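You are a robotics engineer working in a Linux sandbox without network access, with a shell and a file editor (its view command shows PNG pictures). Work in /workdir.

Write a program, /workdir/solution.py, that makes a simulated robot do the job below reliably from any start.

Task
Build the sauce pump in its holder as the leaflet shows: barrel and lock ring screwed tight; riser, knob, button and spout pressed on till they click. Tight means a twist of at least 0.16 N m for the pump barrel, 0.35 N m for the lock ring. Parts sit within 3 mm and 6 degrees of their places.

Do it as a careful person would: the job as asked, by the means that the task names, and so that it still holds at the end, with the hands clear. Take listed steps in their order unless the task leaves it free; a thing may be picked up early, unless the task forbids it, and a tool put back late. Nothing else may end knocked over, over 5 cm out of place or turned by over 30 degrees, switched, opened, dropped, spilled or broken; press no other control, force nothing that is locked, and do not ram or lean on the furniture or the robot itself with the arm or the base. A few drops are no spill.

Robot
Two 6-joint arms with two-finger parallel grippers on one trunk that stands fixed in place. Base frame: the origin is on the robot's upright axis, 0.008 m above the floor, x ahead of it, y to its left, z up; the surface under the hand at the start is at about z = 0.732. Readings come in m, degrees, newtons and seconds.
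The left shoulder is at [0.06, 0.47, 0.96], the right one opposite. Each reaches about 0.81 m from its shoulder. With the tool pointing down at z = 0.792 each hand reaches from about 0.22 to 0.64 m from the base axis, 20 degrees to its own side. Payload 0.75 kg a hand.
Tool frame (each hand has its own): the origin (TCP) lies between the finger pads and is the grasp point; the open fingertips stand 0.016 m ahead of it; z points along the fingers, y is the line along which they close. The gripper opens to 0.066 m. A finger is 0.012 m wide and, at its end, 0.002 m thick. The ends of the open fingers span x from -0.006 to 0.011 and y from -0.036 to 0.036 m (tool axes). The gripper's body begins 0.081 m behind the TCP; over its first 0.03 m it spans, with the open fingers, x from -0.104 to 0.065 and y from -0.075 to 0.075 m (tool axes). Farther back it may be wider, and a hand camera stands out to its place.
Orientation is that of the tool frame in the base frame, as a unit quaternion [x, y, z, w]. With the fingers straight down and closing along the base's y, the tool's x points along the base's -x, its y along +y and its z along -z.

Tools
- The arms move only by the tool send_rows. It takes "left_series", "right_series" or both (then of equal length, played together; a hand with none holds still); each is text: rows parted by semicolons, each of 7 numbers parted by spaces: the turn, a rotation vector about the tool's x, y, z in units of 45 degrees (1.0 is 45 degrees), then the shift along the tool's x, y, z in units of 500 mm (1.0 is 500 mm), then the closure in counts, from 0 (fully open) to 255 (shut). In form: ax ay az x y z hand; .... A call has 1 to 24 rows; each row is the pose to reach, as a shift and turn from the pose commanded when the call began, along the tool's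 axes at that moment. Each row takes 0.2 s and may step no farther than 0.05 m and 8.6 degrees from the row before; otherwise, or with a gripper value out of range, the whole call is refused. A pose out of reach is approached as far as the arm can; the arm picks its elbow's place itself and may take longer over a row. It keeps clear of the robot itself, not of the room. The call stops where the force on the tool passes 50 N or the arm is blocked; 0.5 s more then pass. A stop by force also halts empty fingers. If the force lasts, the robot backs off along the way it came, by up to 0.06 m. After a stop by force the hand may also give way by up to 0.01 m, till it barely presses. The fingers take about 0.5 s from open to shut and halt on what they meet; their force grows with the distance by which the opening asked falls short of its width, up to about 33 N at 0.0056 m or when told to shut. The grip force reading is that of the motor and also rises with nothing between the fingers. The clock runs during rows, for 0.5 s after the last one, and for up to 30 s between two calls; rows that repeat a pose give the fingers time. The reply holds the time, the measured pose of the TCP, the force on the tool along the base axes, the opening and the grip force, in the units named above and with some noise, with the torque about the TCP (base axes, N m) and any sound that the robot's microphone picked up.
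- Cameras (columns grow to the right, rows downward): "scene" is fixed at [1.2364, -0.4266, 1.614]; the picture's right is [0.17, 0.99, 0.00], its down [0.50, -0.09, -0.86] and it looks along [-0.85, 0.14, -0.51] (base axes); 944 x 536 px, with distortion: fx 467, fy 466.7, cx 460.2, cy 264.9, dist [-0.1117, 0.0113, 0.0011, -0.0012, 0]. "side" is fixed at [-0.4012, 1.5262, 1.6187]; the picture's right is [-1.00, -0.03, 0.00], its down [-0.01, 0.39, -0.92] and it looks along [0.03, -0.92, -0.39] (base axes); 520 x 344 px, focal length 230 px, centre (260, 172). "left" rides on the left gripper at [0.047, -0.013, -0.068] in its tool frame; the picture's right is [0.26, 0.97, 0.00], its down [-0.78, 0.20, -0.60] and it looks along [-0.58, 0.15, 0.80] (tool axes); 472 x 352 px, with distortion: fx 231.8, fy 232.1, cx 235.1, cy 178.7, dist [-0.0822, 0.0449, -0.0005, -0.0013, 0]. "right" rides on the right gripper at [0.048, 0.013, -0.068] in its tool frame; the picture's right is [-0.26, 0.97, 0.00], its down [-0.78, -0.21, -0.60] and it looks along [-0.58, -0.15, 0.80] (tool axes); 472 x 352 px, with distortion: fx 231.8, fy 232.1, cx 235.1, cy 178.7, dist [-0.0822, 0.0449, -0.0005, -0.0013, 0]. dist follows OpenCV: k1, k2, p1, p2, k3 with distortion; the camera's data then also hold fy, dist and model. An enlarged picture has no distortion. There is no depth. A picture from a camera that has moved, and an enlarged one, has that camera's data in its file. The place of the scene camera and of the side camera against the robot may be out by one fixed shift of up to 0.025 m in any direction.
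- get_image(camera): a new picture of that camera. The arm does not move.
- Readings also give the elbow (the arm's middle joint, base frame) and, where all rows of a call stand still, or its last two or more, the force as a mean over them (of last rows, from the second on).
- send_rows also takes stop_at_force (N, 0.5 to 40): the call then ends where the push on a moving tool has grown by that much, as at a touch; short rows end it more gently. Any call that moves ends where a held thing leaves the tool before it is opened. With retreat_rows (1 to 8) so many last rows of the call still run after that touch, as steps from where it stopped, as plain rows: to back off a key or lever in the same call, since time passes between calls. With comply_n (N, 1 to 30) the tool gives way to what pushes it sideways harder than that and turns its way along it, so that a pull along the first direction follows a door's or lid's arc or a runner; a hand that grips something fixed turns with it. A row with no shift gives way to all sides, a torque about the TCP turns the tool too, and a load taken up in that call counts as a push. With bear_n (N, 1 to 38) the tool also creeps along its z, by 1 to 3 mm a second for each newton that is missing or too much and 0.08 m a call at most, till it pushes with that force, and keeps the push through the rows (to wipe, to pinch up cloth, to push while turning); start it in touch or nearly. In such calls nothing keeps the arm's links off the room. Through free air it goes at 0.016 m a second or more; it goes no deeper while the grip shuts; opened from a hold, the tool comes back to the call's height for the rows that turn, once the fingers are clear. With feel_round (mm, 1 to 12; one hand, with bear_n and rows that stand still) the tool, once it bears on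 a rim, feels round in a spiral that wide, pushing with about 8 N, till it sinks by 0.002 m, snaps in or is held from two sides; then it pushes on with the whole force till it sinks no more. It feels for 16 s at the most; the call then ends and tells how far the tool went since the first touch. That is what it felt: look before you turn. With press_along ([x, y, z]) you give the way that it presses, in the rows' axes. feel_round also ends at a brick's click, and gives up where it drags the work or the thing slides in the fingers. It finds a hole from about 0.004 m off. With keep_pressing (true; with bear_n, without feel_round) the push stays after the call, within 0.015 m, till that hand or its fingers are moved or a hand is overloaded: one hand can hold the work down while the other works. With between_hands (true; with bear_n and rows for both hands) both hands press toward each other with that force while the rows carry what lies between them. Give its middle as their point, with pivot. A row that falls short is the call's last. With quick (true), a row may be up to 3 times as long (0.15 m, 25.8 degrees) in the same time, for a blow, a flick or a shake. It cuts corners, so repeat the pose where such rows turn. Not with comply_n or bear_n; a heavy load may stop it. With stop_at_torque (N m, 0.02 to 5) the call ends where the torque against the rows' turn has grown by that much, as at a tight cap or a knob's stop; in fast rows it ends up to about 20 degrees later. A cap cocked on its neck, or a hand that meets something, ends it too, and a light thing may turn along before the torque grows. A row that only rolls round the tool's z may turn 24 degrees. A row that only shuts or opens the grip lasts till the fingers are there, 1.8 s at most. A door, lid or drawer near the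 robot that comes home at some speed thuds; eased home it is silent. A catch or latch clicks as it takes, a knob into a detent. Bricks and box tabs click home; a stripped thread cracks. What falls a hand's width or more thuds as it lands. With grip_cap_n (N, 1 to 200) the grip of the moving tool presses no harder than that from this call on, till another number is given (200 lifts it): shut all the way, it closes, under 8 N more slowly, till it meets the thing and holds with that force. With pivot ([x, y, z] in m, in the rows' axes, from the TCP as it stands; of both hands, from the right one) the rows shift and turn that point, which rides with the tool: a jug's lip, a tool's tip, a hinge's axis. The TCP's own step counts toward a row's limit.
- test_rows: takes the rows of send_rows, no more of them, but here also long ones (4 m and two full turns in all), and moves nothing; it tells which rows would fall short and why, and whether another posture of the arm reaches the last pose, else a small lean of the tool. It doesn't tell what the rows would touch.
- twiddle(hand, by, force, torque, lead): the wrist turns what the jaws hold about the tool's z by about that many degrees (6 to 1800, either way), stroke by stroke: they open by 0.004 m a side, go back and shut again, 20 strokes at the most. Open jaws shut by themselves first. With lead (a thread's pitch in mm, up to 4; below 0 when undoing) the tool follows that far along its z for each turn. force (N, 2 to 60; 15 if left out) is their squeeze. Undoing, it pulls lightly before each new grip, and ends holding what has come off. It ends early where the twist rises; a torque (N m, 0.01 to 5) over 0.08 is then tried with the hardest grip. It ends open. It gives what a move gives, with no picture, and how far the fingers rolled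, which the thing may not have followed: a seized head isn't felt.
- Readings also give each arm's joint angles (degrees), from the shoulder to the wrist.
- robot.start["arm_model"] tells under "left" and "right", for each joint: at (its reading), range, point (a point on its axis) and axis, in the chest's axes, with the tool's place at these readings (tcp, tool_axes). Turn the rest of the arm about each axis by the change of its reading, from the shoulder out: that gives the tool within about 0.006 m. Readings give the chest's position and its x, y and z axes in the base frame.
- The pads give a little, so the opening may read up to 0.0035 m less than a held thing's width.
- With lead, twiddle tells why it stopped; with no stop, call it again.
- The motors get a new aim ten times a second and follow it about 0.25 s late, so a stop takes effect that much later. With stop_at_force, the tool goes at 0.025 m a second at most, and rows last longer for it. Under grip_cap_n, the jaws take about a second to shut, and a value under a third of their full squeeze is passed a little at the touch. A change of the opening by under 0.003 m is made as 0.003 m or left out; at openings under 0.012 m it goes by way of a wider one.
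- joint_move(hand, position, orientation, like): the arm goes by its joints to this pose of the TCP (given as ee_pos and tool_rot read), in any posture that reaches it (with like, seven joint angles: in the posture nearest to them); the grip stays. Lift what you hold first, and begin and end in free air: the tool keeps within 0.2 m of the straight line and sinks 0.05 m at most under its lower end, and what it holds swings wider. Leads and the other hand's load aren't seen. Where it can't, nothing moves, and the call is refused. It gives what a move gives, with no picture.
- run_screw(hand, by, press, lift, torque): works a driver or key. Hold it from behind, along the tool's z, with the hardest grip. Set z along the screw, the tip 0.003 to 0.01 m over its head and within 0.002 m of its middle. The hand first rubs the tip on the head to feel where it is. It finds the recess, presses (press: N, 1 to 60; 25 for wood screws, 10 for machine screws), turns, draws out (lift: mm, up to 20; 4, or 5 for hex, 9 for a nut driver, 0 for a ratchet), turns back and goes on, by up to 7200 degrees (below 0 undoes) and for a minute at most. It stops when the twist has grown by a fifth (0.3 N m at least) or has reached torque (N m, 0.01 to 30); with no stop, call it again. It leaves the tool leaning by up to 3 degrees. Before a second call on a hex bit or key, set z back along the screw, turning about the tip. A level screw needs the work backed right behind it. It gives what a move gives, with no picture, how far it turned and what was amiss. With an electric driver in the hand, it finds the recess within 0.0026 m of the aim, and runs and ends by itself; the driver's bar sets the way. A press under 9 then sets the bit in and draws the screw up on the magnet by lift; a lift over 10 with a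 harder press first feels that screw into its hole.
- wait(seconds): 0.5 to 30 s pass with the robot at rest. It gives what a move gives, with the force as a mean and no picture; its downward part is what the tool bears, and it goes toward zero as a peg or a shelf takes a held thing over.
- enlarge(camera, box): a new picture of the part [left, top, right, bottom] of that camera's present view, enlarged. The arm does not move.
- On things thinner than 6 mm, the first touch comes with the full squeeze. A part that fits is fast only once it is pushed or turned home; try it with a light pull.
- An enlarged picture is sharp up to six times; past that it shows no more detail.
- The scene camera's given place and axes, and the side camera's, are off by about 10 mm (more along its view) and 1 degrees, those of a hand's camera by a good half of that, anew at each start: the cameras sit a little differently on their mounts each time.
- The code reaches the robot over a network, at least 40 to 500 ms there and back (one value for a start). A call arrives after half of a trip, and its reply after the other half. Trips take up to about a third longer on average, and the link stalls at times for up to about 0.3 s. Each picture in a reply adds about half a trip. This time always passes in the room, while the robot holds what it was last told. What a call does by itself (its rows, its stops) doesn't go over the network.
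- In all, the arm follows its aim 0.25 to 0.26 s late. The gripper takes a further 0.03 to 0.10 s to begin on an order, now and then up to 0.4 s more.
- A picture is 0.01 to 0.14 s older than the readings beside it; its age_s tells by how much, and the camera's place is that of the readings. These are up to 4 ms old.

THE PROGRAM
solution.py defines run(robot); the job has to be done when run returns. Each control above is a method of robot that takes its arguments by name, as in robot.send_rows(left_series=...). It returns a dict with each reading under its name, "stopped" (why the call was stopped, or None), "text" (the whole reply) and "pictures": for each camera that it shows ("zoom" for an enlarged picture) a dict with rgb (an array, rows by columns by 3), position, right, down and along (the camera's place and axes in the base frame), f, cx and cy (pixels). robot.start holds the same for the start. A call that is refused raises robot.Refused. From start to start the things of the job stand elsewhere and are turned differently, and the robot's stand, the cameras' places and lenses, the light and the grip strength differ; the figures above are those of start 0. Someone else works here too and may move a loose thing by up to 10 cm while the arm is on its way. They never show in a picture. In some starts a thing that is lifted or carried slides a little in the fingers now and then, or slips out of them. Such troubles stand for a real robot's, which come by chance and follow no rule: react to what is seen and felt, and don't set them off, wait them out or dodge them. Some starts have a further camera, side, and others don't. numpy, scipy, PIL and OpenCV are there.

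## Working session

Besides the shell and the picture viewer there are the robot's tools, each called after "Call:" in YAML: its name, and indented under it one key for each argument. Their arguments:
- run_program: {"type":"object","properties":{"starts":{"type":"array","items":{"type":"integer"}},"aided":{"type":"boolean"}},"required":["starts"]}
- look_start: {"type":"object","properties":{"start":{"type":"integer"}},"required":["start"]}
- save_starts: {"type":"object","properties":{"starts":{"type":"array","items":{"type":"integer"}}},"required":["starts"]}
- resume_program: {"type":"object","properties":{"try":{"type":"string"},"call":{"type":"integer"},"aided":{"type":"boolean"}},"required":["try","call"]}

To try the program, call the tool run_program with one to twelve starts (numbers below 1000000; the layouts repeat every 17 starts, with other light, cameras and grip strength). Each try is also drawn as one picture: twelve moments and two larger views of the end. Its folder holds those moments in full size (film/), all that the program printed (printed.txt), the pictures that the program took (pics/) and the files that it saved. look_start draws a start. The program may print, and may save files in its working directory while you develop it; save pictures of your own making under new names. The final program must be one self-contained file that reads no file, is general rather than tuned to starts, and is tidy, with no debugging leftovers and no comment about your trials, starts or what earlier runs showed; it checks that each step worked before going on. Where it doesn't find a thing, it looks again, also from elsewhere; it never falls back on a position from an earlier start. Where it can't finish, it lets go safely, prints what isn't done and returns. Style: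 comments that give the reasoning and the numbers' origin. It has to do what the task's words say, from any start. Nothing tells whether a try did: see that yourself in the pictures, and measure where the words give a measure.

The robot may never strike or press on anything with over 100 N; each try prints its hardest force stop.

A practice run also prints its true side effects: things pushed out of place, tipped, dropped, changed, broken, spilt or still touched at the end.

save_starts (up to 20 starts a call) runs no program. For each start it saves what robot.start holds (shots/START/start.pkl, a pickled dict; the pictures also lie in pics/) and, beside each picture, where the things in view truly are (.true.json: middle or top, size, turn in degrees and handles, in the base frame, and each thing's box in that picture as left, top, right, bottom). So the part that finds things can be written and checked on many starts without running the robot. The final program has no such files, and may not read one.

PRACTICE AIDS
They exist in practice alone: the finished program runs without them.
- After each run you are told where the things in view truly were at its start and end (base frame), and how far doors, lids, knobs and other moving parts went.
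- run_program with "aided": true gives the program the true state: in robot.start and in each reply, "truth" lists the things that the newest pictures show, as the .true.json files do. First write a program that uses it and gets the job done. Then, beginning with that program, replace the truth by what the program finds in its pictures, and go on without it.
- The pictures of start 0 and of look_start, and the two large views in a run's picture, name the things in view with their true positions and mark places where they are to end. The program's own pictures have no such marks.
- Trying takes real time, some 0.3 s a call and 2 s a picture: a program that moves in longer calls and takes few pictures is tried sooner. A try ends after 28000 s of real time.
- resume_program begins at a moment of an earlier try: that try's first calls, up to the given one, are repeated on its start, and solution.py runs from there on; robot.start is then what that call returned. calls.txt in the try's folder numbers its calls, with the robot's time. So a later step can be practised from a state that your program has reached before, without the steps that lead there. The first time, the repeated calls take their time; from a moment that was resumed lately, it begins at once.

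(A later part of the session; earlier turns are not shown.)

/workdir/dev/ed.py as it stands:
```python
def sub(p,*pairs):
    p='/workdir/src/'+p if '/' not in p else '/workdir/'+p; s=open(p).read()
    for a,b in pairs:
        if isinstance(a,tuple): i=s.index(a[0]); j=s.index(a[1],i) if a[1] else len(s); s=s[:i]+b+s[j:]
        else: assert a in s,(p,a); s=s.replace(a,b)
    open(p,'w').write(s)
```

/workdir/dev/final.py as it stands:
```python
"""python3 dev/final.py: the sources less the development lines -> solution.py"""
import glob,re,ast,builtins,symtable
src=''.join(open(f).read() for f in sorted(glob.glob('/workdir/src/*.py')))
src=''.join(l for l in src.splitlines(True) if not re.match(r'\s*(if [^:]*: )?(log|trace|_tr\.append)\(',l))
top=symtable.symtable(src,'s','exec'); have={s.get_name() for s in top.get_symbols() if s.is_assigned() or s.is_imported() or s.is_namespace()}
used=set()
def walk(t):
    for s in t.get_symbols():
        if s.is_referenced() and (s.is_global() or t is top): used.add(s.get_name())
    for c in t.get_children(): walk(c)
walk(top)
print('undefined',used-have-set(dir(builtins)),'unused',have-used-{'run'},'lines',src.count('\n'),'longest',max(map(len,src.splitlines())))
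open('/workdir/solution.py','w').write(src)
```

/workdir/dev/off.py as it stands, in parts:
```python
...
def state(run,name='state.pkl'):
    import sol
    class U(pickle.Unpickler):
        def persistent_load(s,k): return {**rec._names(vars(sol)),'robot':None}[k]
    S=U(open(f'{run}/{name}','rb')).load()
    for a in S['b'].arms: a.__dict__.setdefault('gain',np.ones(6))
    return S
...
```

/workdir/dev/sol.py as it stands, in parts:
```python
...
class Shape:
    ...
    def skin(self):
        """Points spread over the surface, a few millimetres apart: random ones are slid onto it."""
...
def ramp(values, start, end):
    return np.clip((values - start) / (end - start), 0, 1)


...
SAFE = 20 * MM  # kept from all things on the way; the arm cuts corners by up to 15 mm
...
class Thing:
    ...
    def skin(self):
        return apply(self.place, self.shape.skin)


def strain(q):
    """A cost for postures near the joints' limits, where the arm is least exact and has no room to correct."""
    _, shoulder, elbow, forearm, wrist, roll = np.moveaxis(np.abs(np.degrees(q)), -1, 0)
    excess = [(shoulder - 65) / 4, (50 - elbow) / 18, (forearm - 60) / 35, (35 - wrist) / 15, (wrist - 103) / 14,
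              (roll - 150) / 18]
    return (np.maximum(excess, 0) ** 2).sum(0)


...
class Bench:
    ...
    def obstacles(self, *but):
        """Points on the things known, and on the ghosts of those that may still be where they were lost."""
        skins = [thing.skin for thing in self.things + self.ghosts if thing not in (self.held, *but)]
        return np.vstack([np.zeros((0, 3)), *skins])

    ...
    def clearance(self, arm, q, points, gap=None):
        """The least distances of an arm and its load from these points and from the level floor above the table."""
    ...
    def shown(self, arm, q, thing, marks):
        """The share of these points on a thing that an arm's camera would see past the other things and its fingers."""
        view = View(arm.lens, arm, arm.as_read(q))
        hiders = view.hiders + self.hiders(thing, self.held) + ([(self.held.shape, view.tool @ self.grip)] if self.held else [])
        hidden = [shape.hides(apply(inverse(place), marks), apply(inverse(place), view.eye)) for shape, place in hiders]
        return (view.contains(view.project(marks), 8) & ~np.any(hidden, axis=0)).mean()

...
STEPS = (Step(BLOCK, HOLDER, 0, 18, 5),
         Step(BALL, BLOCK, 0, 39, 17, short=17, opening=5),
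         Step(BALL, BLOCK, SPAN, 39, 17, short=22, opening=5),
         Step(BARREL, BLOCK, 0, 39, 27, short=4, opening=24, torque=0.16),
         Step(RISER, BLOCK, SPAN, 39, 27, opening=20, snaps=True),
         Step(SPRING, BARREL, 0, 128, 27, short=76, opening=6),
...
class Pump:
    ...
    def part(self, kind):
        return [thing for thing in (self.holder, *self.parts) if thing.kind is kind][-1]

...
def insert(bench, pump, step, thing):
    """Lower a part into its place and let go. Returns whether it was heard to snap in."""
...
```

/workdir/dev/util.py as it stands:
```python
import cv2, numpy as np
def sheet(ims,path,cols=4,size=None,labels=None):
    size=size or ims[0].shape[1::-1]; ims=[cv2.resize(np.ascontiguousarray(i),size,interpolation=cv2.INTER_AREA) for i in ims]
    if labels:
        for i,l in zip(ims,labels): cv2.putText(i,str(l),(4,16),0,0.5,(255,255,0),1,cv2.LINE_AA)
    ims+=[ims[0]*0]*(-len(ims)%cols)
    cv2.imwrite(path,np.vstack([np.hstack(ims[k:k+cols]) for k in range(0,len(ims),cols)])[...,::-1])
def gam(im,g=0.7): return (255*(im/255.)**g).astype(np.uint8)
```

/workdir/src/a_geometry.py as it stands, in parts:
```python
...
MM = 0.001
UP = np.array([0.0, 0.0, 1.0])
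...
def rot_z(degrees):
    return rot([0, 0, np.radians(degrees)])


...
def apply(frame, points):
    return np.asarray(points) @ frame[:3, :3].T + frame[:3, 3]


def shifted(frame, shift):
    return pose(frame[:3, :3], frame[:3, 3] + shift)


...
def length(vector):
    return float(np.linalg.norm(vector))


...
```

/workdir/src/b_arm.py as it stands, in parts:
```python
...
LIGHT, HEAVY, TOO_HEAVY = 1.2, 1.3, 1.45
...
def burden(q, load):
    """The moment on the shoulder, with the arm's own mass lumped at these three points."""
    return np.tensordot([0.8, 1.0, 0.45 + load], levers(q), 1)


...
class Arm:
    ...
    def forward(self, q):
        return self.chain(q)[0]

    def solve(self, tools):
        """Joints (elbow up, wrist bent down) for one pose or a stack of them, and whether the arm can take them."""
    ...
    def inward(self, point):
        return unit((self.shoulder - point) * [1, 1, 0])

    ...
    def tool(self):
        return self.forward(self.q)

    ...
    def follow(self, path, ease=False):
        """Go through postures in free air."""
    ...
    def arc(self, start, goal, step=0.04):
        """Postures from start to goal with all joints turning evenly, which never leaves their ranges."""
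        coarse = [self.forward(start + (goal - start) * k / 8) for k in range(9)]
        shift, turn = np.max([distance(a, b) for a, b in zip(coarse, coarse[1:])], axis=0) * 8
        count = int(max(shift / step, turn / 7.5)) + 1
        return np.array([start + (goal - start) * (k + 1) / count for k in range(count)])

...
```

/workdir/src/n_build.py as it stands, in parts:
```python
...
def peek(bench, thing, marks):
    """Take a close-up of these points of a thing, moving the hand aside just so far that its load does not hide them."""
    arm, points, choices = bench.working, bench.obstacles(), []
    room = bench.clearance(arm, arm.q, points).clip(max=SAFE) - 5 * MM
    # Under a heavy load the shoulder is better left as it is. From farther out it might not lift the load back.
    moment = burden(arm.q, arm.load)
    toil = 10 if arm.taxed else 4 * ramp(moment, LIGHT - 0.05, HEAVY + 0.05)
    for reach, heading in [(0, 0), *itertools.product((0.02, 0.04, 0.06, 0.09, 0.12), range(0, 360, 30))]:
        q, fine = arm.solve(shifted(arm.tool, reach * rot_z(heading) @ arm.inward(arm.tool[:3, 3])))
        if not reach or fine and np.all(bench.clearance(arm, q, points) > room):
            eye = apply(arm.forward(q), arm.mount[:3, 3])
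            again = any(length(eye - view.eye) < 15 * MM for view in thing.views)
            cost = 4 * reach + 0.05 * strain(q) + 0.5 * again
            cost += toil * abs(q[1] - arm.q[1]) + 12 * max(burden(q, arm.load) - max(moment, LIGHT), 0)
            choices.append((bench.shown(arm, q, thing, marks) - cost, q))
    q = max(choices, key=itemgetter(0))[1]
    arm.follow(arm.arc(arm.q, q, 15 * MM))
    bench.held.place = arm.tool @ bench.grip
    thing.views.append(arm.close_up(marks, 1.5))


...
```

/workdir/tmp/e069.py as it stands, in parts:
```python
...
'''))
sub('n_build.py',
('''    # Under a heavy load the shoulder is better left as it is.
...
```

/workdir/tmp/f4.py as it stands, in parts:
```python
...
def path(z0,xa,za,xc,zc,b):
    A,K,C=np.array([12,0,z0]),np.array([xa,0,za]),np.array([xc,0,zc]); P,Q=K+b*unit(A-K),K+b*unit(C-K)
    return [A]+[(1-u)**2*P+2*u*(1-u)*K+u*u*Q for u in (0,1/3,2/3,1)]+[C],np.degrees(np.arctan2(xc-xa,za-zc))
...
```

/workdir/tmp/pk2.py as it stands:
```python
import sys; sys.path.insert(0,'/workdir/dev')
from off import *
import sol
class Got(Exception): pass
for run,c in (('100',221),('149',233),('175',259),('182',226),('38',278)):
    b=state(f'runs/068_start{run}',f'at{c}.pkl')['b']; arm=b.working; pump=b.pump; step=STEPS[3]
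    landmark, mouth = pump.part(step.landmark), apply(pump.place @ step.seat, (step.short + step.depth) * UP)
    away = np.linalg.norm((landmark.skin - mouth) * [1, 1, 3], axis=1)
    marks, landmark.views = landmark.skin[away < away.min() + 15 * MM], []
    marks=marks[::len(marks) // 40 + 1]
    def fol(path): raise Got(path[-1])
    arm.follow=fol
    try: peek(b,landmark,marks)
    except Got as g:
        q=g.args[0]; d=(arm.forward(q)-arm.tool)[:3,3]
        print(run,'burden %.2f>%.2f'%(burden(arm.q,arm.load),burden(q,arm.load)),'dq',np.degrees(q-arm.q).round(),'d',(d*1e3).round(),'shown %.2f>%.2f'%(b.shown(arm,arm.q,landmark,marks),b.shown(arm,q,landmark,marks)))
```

```bash
cd /workdir && export OMP_NUM_THREADS=1; cat > tmp/pk3.py <<'EOF'
import sys; sys.path.insert(0,'/workdir/dev')
from off import *
for run,c in (('100',221),('149',233),('175',259),('182',226),('38',278)):
    b=state(f'runs/068_start{run}',f'at{c}.pkl')['b']; arm=b.working; pump=b.pump; step=STEPS[3]
    landmark, mouth = pump.part(step.landmark), apply(pump.place @ step.seat, (step.short + step.depth) * UP)
    away = np.linalg.norm((landmark.skin - mouth) * [1, 1, 3], axis=1)
    marks = landmark.skin[away < away.min() + 15 * MM]; marks=marks[::len(marks) // 40 + 1]
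    points=b.obstacles(); room = b.clearance(arm, arm.q, points).clip(max=SAFE) - 5 * MM; L=[]; m0=burden(arm.q,arm.load); t=time.time()
    for reach,heading,rise in [(0,0,0),*itertools.product((0.02, 0.04, 0.06, 0.09, 0.12), range(0, 360, 30),(0,.03,.06))]:
        q,fine=arm.solve(shifted(arm.tool, rise*UP+reach * rot_z(heading) @ arm.inward(arm.tool[:3, 3])))
        if not reach or fine and np.all(b.clearance(arm,q,points)>room):
            s=b.shown(arm,q,landmark,marks); m=burden(q,arm.load)
            cost=4*np.hypot(reach,rise)+0.05*strain(q)+10*ramp(max(m,m0),1.2,1.45)*abs(q[1]-arm.q[1])
            L.append((round(s-cost,2),round(s,2),reach,heading,rise,round(float(m),2),round(np.degrees(q[1]-arm.q[1]),1)))
    print(run,round(float(m0),2),round(time.time()-t,1)); 
    for x in sorted(L)[::-1][:4]+[x for x in sorted(L)[::-1] if not x[4]][:3]: print('   ',*x)
EOF
python3 tmp/pk3.py 2>&1 | tail -42
```

```text
100 1.25 1.0
    0.38 0.78 0.06 240 0.06 1.3 -0.9
    0.37 0.75 0.06 240 0.03 1.3 1.6
    0.34 0.55 0.04 240 0.03 1.28 -0.2
    0.3 0.45 0.02 210 0.03 1.28 0.1
    0.25 0.5 0.02 210 0 1.28 2.9
    0.25 0.25 0 0 0 1.25 -0.0
    0.21 0.35 0.02 240 0 1.27 1.3
149 1.26 1.1
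    0.65 0.85 0.04 120 0.03 1.29 -0.0
    0.61 1.0 0.06 120 0.06 1.31 -0.7
    0.5 0.88 0.04 150 0.06 1.32 1.0
    0.44 0.85 0.06 120 0.03 1.32 1.8
    0.37 0.52 0.02 120 0 1.28 1.4
    0.32 0.32 0 0 0 1.26 -0.0
    0.29 0.65 0.04 120 0 1.3 2.9
175 1.24 0.8
    0.05 0.92 0.12 330 0 1.05 -14.0
    0.03 0.5 0.06 330 0 1.14 -8.1
    0.02 0.57 0.06 0 0 1.11 -11.2
    0.02 0.02 0 0 0 1.24 -0.0
    0.05 0.92 0.12 330 0 1.05 -14.0
    0.03 0.5 0.06 330 0 1.14 -8.1
    0.02 0.57 0.06 0 0 1.11 -11.2
182 1.26 1.1
    0.71 1.0 0.04 240 0.03 1.29 -1.1
    0.66 1.0 0.04 210 0.06 1.32 -0.5
    0.63 0.98 0.04 240 0 1.3 2.3
    0.62 0.65 0 0 0 1.26 -0.0
    0.63 0.98 0.04 240 0 1.3 2.3
    0.62 0.65 0 0 0 1.26 -0.0
    0.61 0.78 0.02 240 0 1.28 1.1
38 1.29 0.7
    0.02 0.92 0.12 60 0 1.19 -6.7
    -0.0 0.0 0 0 0 1.29 -0.0
    -0.04 0.68 0.09 60 0 1.21 -5.6
    -0.11 0.0 0.02 270 0 1.29 -0.5
    0.02 0.92 0.12 60 0 1.19 -6.7
    -0.0 0.0 0 0 0 1.29 -0.0
    -0.04 0.68 0.09 60 0 1.21 -5.6
```

```bash
cd /workdir && export OMP_NUM_THREADS=1; cat > tmp/e069b.py <<'EOF'
import sys; sys.path.insert(0,'/workdir/dev')
from ed import sub
sub('n_build.py',
(('''    # Under a heavy load the shoulder is better left as it is. From''','''    q = max(choices, key=itemgetter(0))[1]
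    arm.follow(arm.arc(arm.q, q, 15 * MM))'''),
'''    rises, moment = np.array([0, 0.03, 0.06]), burden(arm.q, arm.load)
    for reach, heading in [(0, 0), *itertools.product((0.02, 0.04, 0.06, 0.09, 0.12), range(0, 360, 30))]:
        aside = reach * rot_z(heading) @ arm.inward(arm.tool[:3, 3])
        postures, fine = arm.solve([shifted(arm.tool, aside + rise * UP) for rise in rises])
        # A shoulder that sinks with a heavy load may not lift it back. It can stay as it is if the hand also rises.
        toil = np.maximum(ramp(burden(postures, arm.load).clip(moment), LIGHT, TOO_HEAVY), arm.taxed)
        toil = 10 * toil * np.abs(postures[:, 1] - arm.q[1]) + 2 * rises
        k = np.where(fine, toil, np.inf).argmin()
        if not reach or fine[k] and np.all(bench.clearance(arm, postures[k], points) > room):
            eye, shown = apply(arm.forward(postures[k]), arm.mount[:3, 3]), bench.shown(arm, postures[k], thing, marks)
            again = any(length(eye - view.eye) < 15 * MM for view in thing.views)
            cost = 4 * reach + 0.05 * strain(postures[k]) + 0.5 * again + toil[k] + ramp(shown, 0.3, 0)
            choices.append((shown - cost, postures[k]))
'''))
EOF
python3 tmp/e069b.py; dev/go.sh; python3 tmp/pk2.py 2>&1 | tail; grep -n "def ramp" -A3 src/*.py; grep -n "taxed" src/*.py | cut -c1-170
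```

```text
faults:
100 burden 1.25>1.30 dq [ 6.  2. -9. -7. -0. 13.] d [-16.  58.  30.] shown 0.25>0.75
149 burden 1.26>1.29 dq [ 4. -0. -6. -9.  0. 13.] d [-11. -38.  30.] shown 0.33>0.85
175 burden 1.24>1.05 dq [-10. -14.  28.  -2.  -1. -17.] d [-38. 114.   0.] shown 0.03>0.93
182 burden 1.26>1.29 dq [-4. -1. -5.  3. -3. -8.] d [39.  9. 30.] shown 0.65>1.00
38 burden 1.29>1.19 dq [-13.  -7.  13.   9.   4. -19.] d [  41. -113.    0.] shown 0.00>0.93
src/i_find.py:5:def ramp(values, start, end):
src/i_find.py-6-    return np.clip((values - start) / (end - start), 0, 1)
src/i_find.py-7-
src/i_find.py-8-
src/b_arm.py:46:        self.taxed = False  # whether the shoulder has been at its limit with the present load
src/b_arm.py:173:            self.taxed = trails or self.taxed and self.load > 0
src/b_arm.py:188:        """The path with the other joints making a taxed shoulder's small moves. The tool tilts a little about a point for it."""
src/b_arm.py:190:        if self.taxed and np.abs(path[:, 1] - self.q[1]).max() < np.radians(3.5):
src/b_arm.py:212:            pace = np.radians(0.15 if self.taxed else max(18 * (HEAVY - burden(q, self.load)), 0.35))
src/b_arm.py:277:            log("  settle", miss / MM, "taxed" * bool(self.taxed))
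src/l_plan.py:196:                offer(hold.cost + hold.arm.taxed * distance(hold.arm.tool, hold.tool)[1] / 300, stop.rest, hold, hold)
src/m_handle.py:259:    arm.taxed = False
src/n_build.py:93:        toil = np.maximum(ramp(burden(postures, arm.load).clip(moment), LIGHT, TOO_HEAVY), arm.taxed)
```

```bash
cd /workdir; python3 -m pyflakes dev/sol.py 2>&1 | grep -v "undefined name '\(log\|true\|fmt\|trace\|extra\|_tr\|miss\)'" | head
```

```text
python3.13: No module named pyflakes
```

Call:
run_program:
  starts: [100,147,175,181,38,36,145,149,182,183]
  aided: true

```text
start 100: the program ran to its end; ended at 2178 s after 908 calls; force stops 0; side effects: none; picture: runs/069_start100/film.png
truly, at the start (base frame, m): valve block middle [0.444, 0.127, 0.758], turned -175.0 degrees; valve ball middle [0.651, -0.158, 0.749], turned -8.0 degrees; valve ball middle [0.611, -0.076, 0.749], turned -56.0 degrees; return spring middle [0.645, 0.198, 0.764], turned 157.0 degrees; piston middle [0.487, 0.265, 0.794], turned 12.0 degrees; rod guide middle [0.548, 0.155, 0.753], turned -95.0 degrees; pump lid middle [0.399, -0.253, 0.748], turned -82.0 degrees; portion ring middle [0.475, -0.402, 0.746], turned 26.0 degrees; portion ring middle [0.324, -0.535, 0.746], turned -85.0 degrees; pump barrel middle [0.334, -0.046, 0.766], turned -61.0 degrees; riser pipe middle [0.359, -0.453, 0.756], turned 18.0 degrees; lock ring middle [0.621, 0.068, 0.752], turned -95.0 degrees; pump knob middle [0.57, -0.163, 0.753], turned -141.0 degrees; colour button middle [0.389, -0.372, 0.749], turned 69.0 degrees; spout middle [0.645, -0.308, 0.754], turned -111.0 degrees; drying board middle [0.594, -0.325, 0.752], turned -78.0 degrees
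truly, at the end (base frame, m): valve block middle [0.494, -0.046, 0.763], turned -93.0 degrees; return spring middle [0.495, -0.019, 0.791], turned 69.0 degrees; piston middle [0.496, -0.018, 0.866], turned -137.0 degrees; rod guide middle [0.496, -0.018, 0.871], turned -28.0 degrees; pump lid middle [0.494, -0.04, 0.86], turned -93.0 degrees; portion ring middle [0.496, -0.018, 0.897], turned 35.0 degrees; pump barrel middle [0.496, -0.019, 0.819], turned -91.0 degrees; riser pipe middle [0.492, -0.084, 0.823], turned -49.0 degrees; lock ring middle [0.496, -0.018, 0.867], turned -121.0 degrees; pump knob middle [0.496, -0.018, 0.92], turned -171.0 degrees; colour button middle [0.496, -0.018, 0.934], turned 144.0 degrees; spout middle [0.49, -0.106, 0.877], turned -94.0 degrees; ham rose middle [0.379, -0.687, 0.753], turned -109.0 degrees; ham rose middle [0.444, -0.687, 0.753], turned 106.0 degrees; ham dish middle [0.443, -0.69, 0.748], turned -92.0 degrees

start 147: the program ran to its end; ended at 2025 s after 877 calls; force stops 0; side effects: none; picture: runs/069_start147/film.png
truly, at the start (base frame, m): valve block middle [0.352, -0.082, 0.749], turned -169.0 degrees; valve ball middle [0.331, -0.46, 0.74], turned 150.0 degrees; return spring middle [0.491, 0.13, 0.755], turned 71.0 degrees; piston middle [0.587, 0.004, 0.785], turned -140.0 degrees; rod guide middle [0.411, 0.163, 0.744], turned 19.0 degrees; pump lid middle [0.394, -0.317, 0.739], turned -139.0 degrees; portion ring middle [0.44, -0.607, 0.737], turned 170.0 degrees; pump barrel middle [0.451, 0.0, 0.758], turned 92.0 degrees; riser pipe middle [0.358, -0.544, 0.747], turned -6.0 degrees; lock ring middle [0.519, 0.239, 0.743], turned 43.0 degrees; pump knob middle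 [0.639, -0.153, 0.744], turned 115.0 degrees; colour button middle [0.518, -0.489, 0.74], turned 161.0 degrees; spout middle [0.515, -0.683, 0.742], turned -173.0 degrees; drying board middle [0.601, -0.437, 0.743], turned -87.0 degrees
truly, at the end (base frame, m): valve block middle [0.513, -0.177, 0.754], turned -89.0 degrees; return spring middle [0.512, -0.148, 0.782], turned -174.0 degrees; piston middle [0.512, -0.148, 0.857], turned 140.0 degrees; rod guide middle [0.512, -0.148, 0.863], turned -132.0 degrees; pump lid middle [0.513, -0.17, 0.852], turned -90.0 degrees; pump barrel middle [0.512, -0.149, 0.81], turned 175.0 degrees; riser pipe middle [0.513, -0.215, 0.814], turned -73.0 degrees; lock ring middle [0.512, -0.149, 0.859], turned -179.0 degrees; pump knob middle [0.512, -0.148, 0.911], turned -33.0 degrees; colour button middle [0.512, -0.148, 0.925], turned -103.0 degrees; spout middle [0.514, -0.236, 0.868], turned -87.0 degrees

start 175: the program ran to its end; ended at 2282 s after 953 calls; force stops 0; side effects: none; picture: runs/069_start175/film.png
truly, at the start (base frame, m): valve block middle [0.586, 0.272, 0.759], turned -100.0 degrees; valve ball middle [0.524, 0.05, 0.755], turned 45.0 degrees; valve ball middle [0.558, -0.12, 0.758], turned 167.0 degrees; return spring middle [0.347, 0.145, 0.764], turned 123.0 degrees; piston middle [0.623, 0.168, 0.795], turned 170.0 degrees; rod guide middle [0.3, 0.222, 0.754], turned -91.0 degrees; pump lid middle [0.371, -0.107, 0.749], turned -71.0 degrees; portion ring middle [0.38, -0.285, 0.746], turned 13.0 degrees; portion ring middle [0.479, -0.255, 0.746], turned -152.0 degrees; pump barrel middle [0.307, 0.324, 0.767], turned 146.0 degrees; riser pipe middle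 [0.6, -0.047, 0.762], turned 35.0 degrees; lock ring middle [0.453, 0.463, 0.753], turned 114.0 degrees; pump knob middle [0.473, -0.408, 0.753], turned -5.0 degrees; colour button middle [0.599, -0.317, 0.749], turned -90.0 degrees; spout middle [0.569, 0.141, 0.757], turned 104.0 degrees; drying board middle [0.591, -0.162, 0.753], turned -94.0 degrees
truly, at the end (base frame, m): valve block middle [0.482, 0.066, 0.764], turned -91.0 degrees; pump lid middle [0.483, 0.071, 0.861], turned -92.0 degrees; pump barrel middle [0.482, 0.094, 0.819], turned 59.0 degrees; riser pipe middle [0.481, 0.028, 0.823], turned -91.0 degrees; lock ring middle [0.482, 0.094, 0.868], turned -1.0 degrees; pump knob middle [0.483, 0.094, 0.92], turned 127.0 degrees; colour button middle [0.483, 0.094, 0.934], turned 157.0 degrees; spout middle [0.48, 0.006, 0.878], turned -92.0 degrees; ham rose middle [0.392, -0.577, 0.754], turned -107.0 degrees; ham rose middle [0.457, -0.575, 0.754], turned 108.0 degrees; ham dish middle [0.457, -0.578, 0.749], turned -90.0 degrees; artichoke quarter middle [0.392, -0.706, 0.752], turned -99.0 degrees; ham rose middle [0.522, -0.574, 0.754], turned -81.0 degrees; artichoke quarter middle [0.457, -0.707, 0.752], turned 78.0 degrees; artichoke dish middle [0.457, -0.708, 0.749], turned -90.0 degrees

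start 181: the program ran to its end; ended at 2068 s after 931 calls; force stops 0; side effects: none; picture: runs/069_start181/film.png
truly, at the start (base frame, m): valve block middle [0.352, -0.082, 0.749], turned -169.0 degrees; valve ball middle [0.331, -0.46, 0.74], turned 151.0 degrees; return spring middle [0.491, 0.13, 0.755], turned 71.0 degrees; piston middle [0.587, 0.004, 0.785], turned -140.0 degrees; rod guide middle [0.41, 0.164, 0.744], turned 19.0 degrees; pump lid middle [0.395, -0.317, 0.739], turned -139.0 degrees; portion ring middle [0.44, -0.607, 0.737], turned 170.0 degrees; pump barrel middle [0.451, 0.0, 0.758], turned 92.0 degrees; riser pipe middle [0.352, -0.543, 0.747], turned -6.0 degrees; lock ring middle [0.519, 0.24, 0.743], turned 43.0 degrees; pump knob middle [0.639, -0.153, 0.744], turned 115.0 degrees; spout middle [0.516, -0.682, 0.742], turned -174.0 degrees; drying board middle [0.601, -0.436, 0.743], turned -87.0 degrees
truly, at the end (base frame, m): valve block middle [0.513, -0.176, 0.754], turned -89.0 degrees; return spring middle [0.512, -0.147, 0.782], turned -30.0 degrees; piston middle [0.512, -0.149, 0.857], turned 148.0 degrees; rod guide middle [0.512, -0.149, 0.863], turned 98.0 degrees; pump lid middle [0.513, -0.169, 0.852], turned -89.0 degrees; pump barrel middle [0.512, -0.148, 0.81], turned -137.0 degrees; riser pipe middle [0.514, -0.214, 0.814], turned -73.0 degrees; lock ring middle [0.512, -0.148, 0.859], turned -8.0 degrees; pump knob middle [0.512, -0.149, 0.911], turned 23.0 degrees; spout middle [0.514, -0.236, 0.868], turned -88.0 degrees
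colour button: it is no longer there
colour button: it slipped out of the fingers

start 38: the program ran to its end; ended at 2761 s after 1075 calls; force stops 0; side effects: none; picture: runs/069_start38/film.png
truly, at the start (base frame, m): valve block middle [0.329, -0.041, 0.75], turned 70.0 degrees; valve ball middle [0.454, -0.425, 0.741], turned -127.0 degrees; valve ball middle [0.3, -0.283, 0.741], turned 42.0 degrees; return spring middle [0.417, 0.382, 0.755], turned 138.0 degrees; piston middle [0.451, 0.147, 0.786], turned 158.0 degrees; rod guide middle [0.322, 0.085, 0.745], turned -134.0 degrees; pump lid middle [0.418, -0.209, 0.74], turned -93.0 degrees; portion ring middle [0.296, -0.212, 0.737], turned 44.0 degrees; pump barrel middle [0.597, -0.077, 0.758], turned -1.0 degrees; riser pipe middle [0.45, -0.05, 0.752], turned 10.0 degrees; lock ring middle [0.316, 0.223, 0.744], turned -34.0 degrees; pump knob middle [0.323, -0.397, 0.744], turned -94.0 degrees; colour button middle [0.682, -0.289, 0.74], turned 57.0 degrees; spout middle [0.61, 0.111, 0.743], turned -70.0 degrees; drying board middle [0.575, -0.255, 0.744], turned -87.0 degrees
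truly, at the end (base frame, m): valve block middle [0.485, 0.005, 0.755], turned -89.0 degrees; pump lid middle [0.485, 0.01, 0.852], turned -89.0 degrees; pump barrel middle [0.484, 0.033, 0.81], turned -103.0 degrees; riser pipe middle [0.486, -0.033, 0.814], turned -69.0 degrees; lock ring middle [0.484, 0.033, 0.859], turned 91.0 degrees; pump knob middle [0.485, 0.033, 0.911], turned 14.0 degrees; spout middle [0.487, -0.055, 0.869], turned -89.0 degrees; ham rose middle [0.432, -0.643, 0.745], turned -104.0 degrees; ham rose middle [0.497, -0.638, 0.745], turned 111.0 degrees; ham dish middle [0.497, -0.64, 0.74], turned -87.0 degrees
riser pipe: it has shifted in the fingers
riser pipe: it has shifted in the fingers
spout: it is no longer there

start 36: the program ran to its end; ended at 970 s after 413 calls; force stops 0; side effects: none; picture: runs/069_start36/film.png
truly, at the start (base frame, m): valve block middle [0.342, 0.457, 0.759], turned 86.0 degrees; valve ball middle [0.342, -0.36, 0.75], turned -137.0 degrees; valve ball middle [0.553, 0.07, 0.75], turned -60.0 degrees; return spring middle [0.595, 0.205, 0.764], turned -46.0 degrees; piston middle [0.454, 0.339, 0.795], turned 13.0 degrees; rod guide middle [0.312, 0.204, 0.754], turned -73.0 degrees; pump lid middle [0.384, -0.109, 0.749], turned 178.0 degrees; portion ring middle [0.244, -0.194, 0.746], turned -87.0 degrees; portion ring middle [0.427, -0.216, 0.746], turned 175.0 degrees; pump barrel middle [0.333, 0.091, 0.767], turned 69.0 degrees; riser pipe middle [0.355, -0.293, 0.756], turned -10.0 degrees; lock ring middle [0.508, 0.261, 0.753], turned -152.0 degrees; pump knob middle [0.642, -0.217, 0.753], turned 58.0 degrees; colour button middle [0.634, -0.134, 0.749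], turned -15.0 degrees; spout middle [0.504, -0.386, 0.751], turned 0.0 degrees; drying board middle [0.525, -0.159, 0.753], turned -90.0 degrees
truly, at the end (base frame, m): valve block middle [0.572, 0.115, 0.765], turned -84.0 degrees; valve ball middle [0.648, 0.032, 0.75], turned -137.0 degrees; return spring middle [0.595, 0.205, 0.764], turned -46.0 degrees; piston middle [0.454, 0.339, 0.795], turned 13.0 degrees; rod guide middle [0.312, 0.204, 0.754], turned -73.0 degrees; pump lid middle [0.384, -0.109, 0.749], turned 178.0 degrees; portion ring middle [0.244, -0.194, 0.746], turned -87.0 degrees; portion ring middle [0.427, -0.216, 0.746], turned 175.0 degrees; pump barrel middle [0.629, 0.149, 0.769], turned -83.0 degrees; riser pipe middle [0.355, -0.293, 0.756], turned -10.0 degrees; lock ring middle [0.508, 0.261, 0.753], turned -152.0 degrees; pump knob middle [0.642, -0.217, 0.753], turned 58.0 degrees; colour button middle [0.634, -0.134, 0.749], turned -15.0 degrees; spout middle [0.504, -0.386, 0.751], turned 0.0 degrees; ham rose middle [0.357, -0.537, 0.754], turned -108.0 degrees; ham rose middle [0.422, -0.536, 0.754], turned 107.0 degrees
pump barrel: it has shifted in the fingers
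pump barrel: the valve block does not show where it should
pump barrel: the valve block does not show where it should
pump barrel: the shoulder does not lift it
pump barrel: the valve block does not show where it should
pump barrel: the valve block does not show where it should
pump barrel: the valve block does not show where it should
pump barrel: it does not come down to the table
pump barrel: the valve block does not show where it should
pump barrel: the valve block does not show where it should
STOP 3 Trouble('the valve block does not show where it should')

start 145: the program ran to its end; ended at 2079 s after 866 calls; force stops 0; side effects: none; picture: runs/069_start145/film.png
truly, at the start (base frame, m): valve block middle [0.328, -0.08, 0.748], turned -172.0 degrees; valve ball middle [0.577, -0.362, 0.747], turned 154.0 degrees; valve ball middle [0.574, -0.154, 0.739], turned 12.0 degrees; return spring middle [0.357, 0.1, 0.754], turned -36.0 degrees; piston middle [0.288, 0.053, 0.784], turned -24.0 degrees; rod guide middle [0.297, 0.182, 0.743], turned 175.0 degrees; pump lid middle [0.353, -0.29, 0.738], turned -145.0 degrees; portion ring middle [0.533, -0.207, 0.736], turned -99.0 degrees; portion ring middle [0.3, -0.473, 0.736], turned -168.0 degrees; pump barrel middle [0.475, 0.289, 0.756], turned -96.0 degrees; riser pipe middle [0.463, -0.079, 0.754], turned 168.0 degrees; lock ring middle [0.555, 0.155, 0.742], turned 112.0 degrees; pump knob middle [0.634, -0.393, 0.743], turned -158.0 degrees; colour button middle [0.669, -0.296, 0.739], turned 88.0 degrees; spout middle [0.424, -0.482, 0.741], turned -136.0 degrees; drying board middle [0.543, -0.388, 0.742], turned -87.0 degrees
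truly, at the end (base frame, m): valve block middle [0.46, -0.079, 0.753], turned -91.0 degrees; return spring middle [0.461, -0.05, 0.781], turned -93.0 degrees; piston middle [0.46, -0.051, 0.856], turned 11.0 degrees; rod guide middle [0.46, -0.051, 0.861], turned -120.0 degrees; pump lid middle [0.461, -0.073, 0.85], turned -92.0 degrees; portion ring middle [0.46, -0.051, 0.887], turned -121.0 degrees; portion ring middle [0.46, -0.051, 0.878], turned 75.0 degrees; pump barrel middle [0.46, -0.051, 0.809], turned 89.0 degrees; riser pipe middle [0.459, -0.117, 0.813], turned 92.0 degrees; lock ring middle [0.46, -0.051, 0.857], turned 41.0 degrees; pump knob middle [0.46, -0.051, 0.91], turned -120.0 degrees; colour button middle [0.46, -0.051, 0.924], turned -179.0 degrees; spout middle [0.459, -0.139, 0.867], turned -91.0 degrees; ham rose middle [0.375, -0.723, 0.743], turned -107.0 degrees; ham rose middle [0.44, -0.721, 0.743], turned 108.0 degrees; ham dish middle [0.44, -0.724, 0.738], turned -90.0 degrees
riser pipe: it slipped out of the fingers

start 149: the program ran to its end; ended at 2173 s after 920 calls; force stops 0; side effects: none; picture: runs/069_start149/film.png
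truly, at the start (base frame, m): valve block middle [0.452, 0.2, 0.751], turned -169.0 degrees; valve ball middle [0.425, -0.382, 0.742], turned 129.0 degrees; valve ball middle [0.578, -0.154, 0.742], turned -141.0 degrees; return spring middle [0.594, 0.105, 0.757], turned 54.0 degrees; piston middle [0.411, 0.401, 0.787], turned -79.0 degrees; rod guide middle [0.4, 0.307, 0.746], turned 29.0 degrees; pump lid middle [0.398, -0.226, 0.741], turned -102.0 degrees; portion ring middle [0.366, -0.429, 0.739], turned -78.0 degrees; pump barrel middle [0.65, 0.275, 0.759], turned 9.0 degrees; riser pipe middle [0.427, -0.045, 0.752], turned 179.0 degrees; lock ring middle [0.628, -0.047, 0.745], turned 125.0 degrees; pump knob middle [0.274, -0.348, 0.746], turned 116.0 degrees; colour button middle [0.372, -0.505, 0.742], turned 109.0 degrees; spout middle [0.58, -0.263, 0.752], turned -76.0 degrees; drying board middle [0.559, -0.297, 0.745], turned -84.0 degrees
truly, at the end (base frame, m): valve block middle [0.494, -0.022, 0.756], turned -96.0 degrees; return spring middle [0.496, 0.007, 0.784], turned 83.0 degrees; pump lid middle [0.495, -0.015, 0.853], turned -96.0 degrees; portion ring middle [0.497, 0.007, 0.881], turned -121.0 degrees; pump barrel middle [0.497, 0.006, 0.812], turned 99.0 degrees; riser pipe middle [0.489, -0.06, 0.816], turned 158.0 degrees; lock ring middle [0.497, 0.006, 0.86], turned 153.0 degrees; pump knob middle [0.497, 0.007, 0.913], turned -105.0 degrees; spout middle [0.487, -0.081, 0.87], turned -96.0 degrees; ham rose middle [0.353, -0.657, 0.746], turned -112.0 degrees; ham rose middle [0.418, -0.66, 0.746], turned 103.0 degrees; ham dish middle [0.417, -0.663, 0.741], turned -95.0 degrees; ham rose middle [0.483, -0.665,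 0.746], turned -85.0 degrees; artichoke quarter middle [0.343, -0.785, 0.744], turned -103.0 degrees
valve block: it slipped out of the fingers

start 182: the program ran to its end; ended at 2327 s after 938 calls; force stops 0; side effects: none; picture: runs/069_start182/film.png
truly, at the start (base frame, m): valve block middle [0.353, 0.161, 0.758], turned 91.0 degrees; valve ball middle [0.326, -0.406, 0.749], turned 46.0 degrees; valve ball middle [0.716, -0.363, 0.749], turned -154.0 degrees; return spring middle [0.726, 0.283, 0.763], turned 34.0 degrees; piston middle [0.498, 0.206, 0.794], turned -104.0 degrees; rod guide middle [0.62, 0.101, 0.753], turned -77.0 degrees; pump lid middle [0.404, -0.206, 0.748], turned -93.0 degrees; portion ring middle [0.267, -0.233, 0.745], turned -4.0 degrees; portion ring middle [0.449, -0.461, 0.745], turned -132.0 degrees; pump barrel middle [0.453, 0.102, 0.766], turned -162.0 degrees; riser pipe middle [0.647, -0.067, 0.755], turned -53.0 degrees; lock ring middle [0.344, -0.069, 0.752], turned -98.0 degrees; pump knob middle [0.349, -0.35, 0.752], turned -29.0 degrees; colour button middle [0.544, -0.143, 0.748], turned 54.0 degrees; spout middle [0.266, -0.488, 0.75], turned -155.0 degrees
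truly, at the end (base frame, m): valve block middle [0.498, -0.02, 0.763], turned -96.0 degrees; piston middle [0.501, 0.007, 0.866], turned 5.0 degrees; pump lid middle [0.498, -0.015, 0.86], turned -97.0 degrees; pump barrel middle [0.501, 0.008, 0.818], turned 173.0 degrees; riser pipe middle [0.494, -0.058, 0.822], turned -26.0 degrees; lock ring middle [0.501, 0.008, 0.867], turned -147.0 degrees; pump knob middle [0.501, 0.007, 0.919], turned 62.0 degrees; spout middle [0.492, -0.079, 0.877], turned -96.0 degrees; ham rose middle [0.35, -0.653, 0.753], turned -112.0 degrees; ham rose middle [0.415, -0.657, 0.753], turned 103.0 degrees; ham dish middle [0.415, -0.66, 0.748], turned -95.0 degrees; ham rose middle [0.48, -0.663, 0.753], turned -86.0 degrees; artichoke quarter middle [0.338, -0.782, 0.751], turned -104.0 degrees
valve block: it is no longer there

start 183: the program ran to its end; ended at 1552 s after 685 calls; force stops 0; side effects: none; picture: runs/069_start183/film.png
truly, at the start (base frame, m): valve block middle [0.452, 0.2, 0.751], turned -169.0 degrees; valve ball middle [0.425, -0.382, 0.742], turned 129.0 degrees; valve ball middle [0.578, -0.154, 0.742], turned -141.0 degrees; return spring middle [0.594, 0.105, 0.757], turned 54.0 degrees; piston middle [0.411, 0.401, 0.787], turned -79.0 degrees; rod guide middle [0.4, 0.307, 0.746], turned 29.0 degrees; pump lid middle [0.398, -0.226, 0.741], turned -102.0 degrees; portion ring middle [0.311, -0.104, 0.739], turned -99.0 degrees; portion ring middle [0.366, -0.429, 0.739], turned -78.0 degrees; pump barrel middle [0.65, 0.275, 0.759], turned 9.0 degrees; riser pipe middle [0.39, -0.032, 0.749], turned 121.0 degrees; lock ring middle [0.628, -0.047, 0.745], turned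 125.0 degrees; pump knob middle [0.274, -0.348, 0.746], turned 116.0 degrees; colour button middle [0.372, -0.505, 0.742], turned 109.0 degrees; spout middle [0.58, -0.263, 0.752], turned -76.0 degrees; drying board middle [0.559, -0.297, 0.745], turned -84.0 degrees
truly, at the end (base frame, m): valve block middle [0.494, -0.023, 0.756], turned -95.0 degrees; rod guide middle [0.497, 0.005, 0.864], turned -63.0 degrees; pump lid middle [0.472, -0.256, 0.746], turned 66.0 degrees; portion ring middle [0.311, -0.104, 0.739], turned -99.0 degrees; portion ring middle [0.366, -0.429, 0.739], turned -78.0 degrees; pump barrel middle [0.497, 0.005, 0.812], turned 100.0 degrees; riser pipe middle [0.491, -0.061, 0.816], turned -42.0 degrees; lock ring middle [0.376, 0.14, 0.745], turned 98.0 degrees; pump knob middle [0.274, -0.348, 0.746], turned 116.0 degrees; colour button middle [0.372, -0.505, 0.742], turned 109.0 degrees; spout middle [0.58, -0.263, 0.752], turned -76.0 degrees; ham rose middle [0.353, -0.657, 0.746], turned -112.0 degrees; ham rose middle [0.418, -0.66, 0.746], turned 103.0 degrees; ham dish middle [0.417, -0.663, 0.741], turned -95.0 degrees; ham rose middle [0.483, -0.665, 0.746], turned -85.0 degrees; artichoke quarter middle [0.343, -0.785, 0.744], turned -103.0 degrees
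return spring: it has shifted in the fingers
return spring: it has shifted in the fingers
return spring: it has shifted in the fingers
pump lid: it slipped out of the fingers
pump lid: the hands find no way to bring the pump lid there
pump lid: the hands find no way to bring the pump lid there
pump lid: the hands find no way to bring the pump lid there
pump lid: the hands find no way to bring the pump lid there
pump lid: the hands find no way to bring the pump lid there
pump lid: the hands find no way to bring the pump lid there
pump lid: the hands find no way to bring the pump lid there
pump lid: the hands find no way to bring the pump lid there
pump lid: the hands find no way to bring the pump lid there
STOP 8 Barred('the hands find no way to bring the pump lid there')
```

```bash
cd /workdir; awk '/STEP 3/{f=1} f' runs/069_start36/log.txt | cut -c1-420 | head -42
```

```text
[197] STEP 3 pump barrel
[197] plan pump barrel 3.5
[197] hold left lean 36 [0.34 0.09 0.77] pick [ 64.  55.  64. -26.  87. 140.]
[202]  hover 0.47 [ 0.02 -1.8  -0.09] [-0.41  0.27  0.  ]
[203]   settle [-0.1  -0.88  1.41] 
[204]  gap 0.0426 0.043
[206]  in hand 0.44 [ 0.54 -0.08  0.15] [0.3  0.06 0.36] 0.0426 [([0.332, 0.09, 0.793], 66.0, 86, [0.762, 0.824])] [0.338, 0.088, 0.791]
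[206] plan pump barrel 2.1
[206] hold left lean 50 [0.45 0.13 0.82] goal [ 58.  45.  83. -58.  65. -60.]
[209]  in hand 0.51 [-0.06  0.12 -0.01] [-0.09 -0.12 -0.11] 0.0426 [([0.453, 0.134, 0.849], -150.0, 1, [0.798, 0.9])] [0.459, 0.132, 0.85]
[211]  mouth 0.53 [-1.23 -1.26 -0.18]
[213]   settle [-0.1  -0.04 -0.35] 
[217]  path (-0.9 1.2 5.8 F-3) (-0.2 1.2 4.1 F2) (-0.0 1.1 4.1 F4) (0.1 1.1 4.1 F5)
[218]  in hand 0.47 [-2.75 -0.39  1.82] [ 0.13 -0.27  0.16] 0.0426 [([0.453, 0.132, 0.823], -150.0, 0, [0.773, 0.874])] [0.459, 0.131, 0.824]
[218]  path 
[219] TROUBLE it has shifted in the fingers [([0.452, 0.132, 0.839], -150.0, 1, [0.789, 0.89])] 
[219] plan pump barrel 2.1
[219] hold left lean 50 [0.45 0.13 0.82] goal [ 58.  45.  83. -58.  65. -60.]
[221]  in hand 0.47 [-2.73 -0.36  1.82] [ 0.11 -0.24  0.13] 0.0426 [([0.452, 0.134, 0.846], -150.0, 1, [0.795, 0.897])] [0.458, 0.132, 0.846]
[221] plan pump barrel 2.1
[221] hold left lean 51 [0.45 0.13 0.82] goal [ 58.  44.  83. -58.  66. -60.]
[223]  in hand 0.47 [-0.08 -0.07  0.02] [ 0.06 -0.05  0.07] 0.0426 [([0.453, 0.133, 0.85], -150.0, 0, [0.799, 0.9])] [0.458, 0.132, 0.85]
[225]  mouth 0.17 [ 0.84  5.55 -0.64]
[227]  mouth 0.19 [ 4.43  2.95 -2.9 ]
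[229]  mouth 0.15 [-1.95  3.5  -0.78]
[229] TROUBLE the valve block does not show where it should [([0.507, 0.156, 0.864], -149.0, 2, [0.812, 0.916])] 
[229] plan pump barrel 2.1
[229] hold left lean 51 [0.45 0.13 0.82] goal [ 58.  44.  83. -58.  66. -60.]
[231]  in hand 0.46 [ 0.18  0.14 -0.02] [-0.19 -1.   -0.26] 0.0426 [([0.453, 0.132, 0.852], -148.0, 0, [0.802, 0.903])] [0.459, 0.13, 0.853]
[233]  mouth 0.18 [0.06 3.77 1.94]
[235]  mouth 0.13 [ 2.77  3.48 -1.05]
[237]  mouth 0.19 [ 0.4   0.13 -8.06]
[237] TROUBLE the valve block does not show where it should [([0.511, 0.139, 0.904], -148.0, 1, [0.853, 0.955])] 
[237] plan pump barrel 5.3
[237] hold left lean 52 [0.36 0.3  0.79] put [ 55.  34. 114. -50.  69. -30.]
[238] TROUBLE the shoulder does not lift it [([0.478, 0.17, 0.856], -142.0, 4, [0.803, 0.909])] stopped in row 24 (left hand): the arm was blocked; the commanded pose is now the measured one
[238] plan pump barrel 2.9
[238] hold left lean 52 [0.45 0.13 0.82] goal [ 55.  34. 106. -85.  40. -55.]
[243]  in hand 0.45 [0.09 0.19 0.16] [-0.15  0.26 -0.19] 0.0426 [([0.455, 0.129, 0.857], -180.0, 2, [0.806, 0.909])] [0.462, 0.127, 0.859]
[245]  mouth 0.19 [3.47 2.84 0.51]
[247]  mouth 0.17 [ 4.69  2.59 -2.21]
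[249]  mouth 0.19 [ 0.92  0.36 -1.61]
```

```bash
cd /workdir && awk '/STEP 8/{f=1} f' runs/069_start183/log.txt | cut -c1-260 | head -36
```

```text
[582] STEP 8 pump lid
[582] ASIDE lock ring
[582] plan lock ring 8.4
[582] hold right lean 45 [ 0.63 -0.06  0.76] pick [ 31.  68.  47.  38.  30. -54.]
[587]  hover 0.54 [ 0.51 -0.02 -0.3 ] [-0.14 -0.1   0.  ]
[588]   settle [-0.57 -1.64 -2.34] 
[589]   settle [-0.52 -0.71 -0.98] 
[590]  gap 0.0558 0.0564
[592]  in hand 0.52 [-0.39  0.43  0.65] [-0.37 -0.06  0.37] 0.0558 [([0.626, -0.048, 0.771], 125.0, 0, [0.76, 0.782])] [0.631, -0.052, 0.772]
[592] plan lock ring 6.0
[592] hold right lean 45 [0.37 0.13 0.75] put [ 70.  65.  52. -50.  37.  74.]
[592]  travel lack 0.18
[595]  in hand 0.55 [ 0.07 -0.17 -0.05] [ 0.07 -0.1  -0.07] 0.0558 [([0.373, 0.138, 0.771], 97.0, 0, [0.76, 0.783])] [0.379, 0.135, 0.772]
[604]  path (1.6 -0.7 23.0 F3) (1.4 0.8 19.9 F2) (1.4 0.7 15.1 F2) (1.3 2.2 13.9 F2) (1.3 -0.0 9.3 F3) (1.8 -0.7 4.2 F4) (2.2 0.4 0.7 F2) (2.0 2.0 0.2 F4) (2.0 2.3 -0.0 F9)
[607] plan pump lid 0.3
[607] hold right lean 9 [ 0.33 -0.26  0.75] pick [ 33.  25. 124.  17.  30.  91.]
[610]  hover 0.65 [0.46 0.51 0.65] [-0.89  0.77 -0.37]
[611]   settle [0.84 0.46 0.71] 
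[612]  gap 0.0015 0.0029
[614]  in hand 0.71 [0.3  0.65 0.2 ] [ 1.91 -0.43 -2.78] 0.0015 [([0.398, -0.222, 0.77], -99.0, 2, [0.761, 0.78])] [0.402, -0.226, 0.771]
[614] plan pump lid 0.2
[614] hold right lean 11 [ 0.43 -0.06  0.87] goal [ 45.  43.  62.  10.  70. 110.]
[615] TROUBLE it slipped out of the fingers [([0.472, -0.256, 0.746], 66.0, 176, [0.733, 0.76])] stopped in row 14 (right hand): the held thing left the tool; the commanded pose is now the measured one
[634] examined pump lid [ 0.47 -0.26  0.75] 0.71 0.6 0.71
[634] found [ 0.48 -0.26  0.75] [([0.472, -0.256, 0.746], 66.0, 176, [0.733, 0.76])]
[634] plan pump lid inf
[634] TROUBLE the hands find no way to bring the pump lid there [([0.472, -0.256, 0.746], 66.0, 176, [0.733, 0.76])] 
[640] examined pump lid [ 0.48 -0.26  0.75] 0.71 0.3 0.71
[640] found [ 0.48 -0.26  0.75] [([0.472, -0.256, 0.746], 66.0, 176, [0.733, 0.76])]
[640] plan pump lid inf
[640] TROUBLE the hands find no way to bring the pump lid there [([0.472, -0.256, 0.746], 66.0, 176, [0.733, 0.76])] 
[646] examined pump lid [ 0.48 -0.26  0.75] 0.72 0.1 0.72
[646] found [ 0.48 -0.26  0.75] [([0.472, -0.256, 0.746], 66.0, 176, [0.733, 0.76])]
[646] plan pump lid inf
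[646] TROUBLE the hands find no way to bring the pump lid there [([0.472, -0.256, 0.746], 66.0, 176, [0.733, 0.76])] 
[652] examined pump lid [ 0.48 -0.26  0.75] 0.69 0.8 0.69
```

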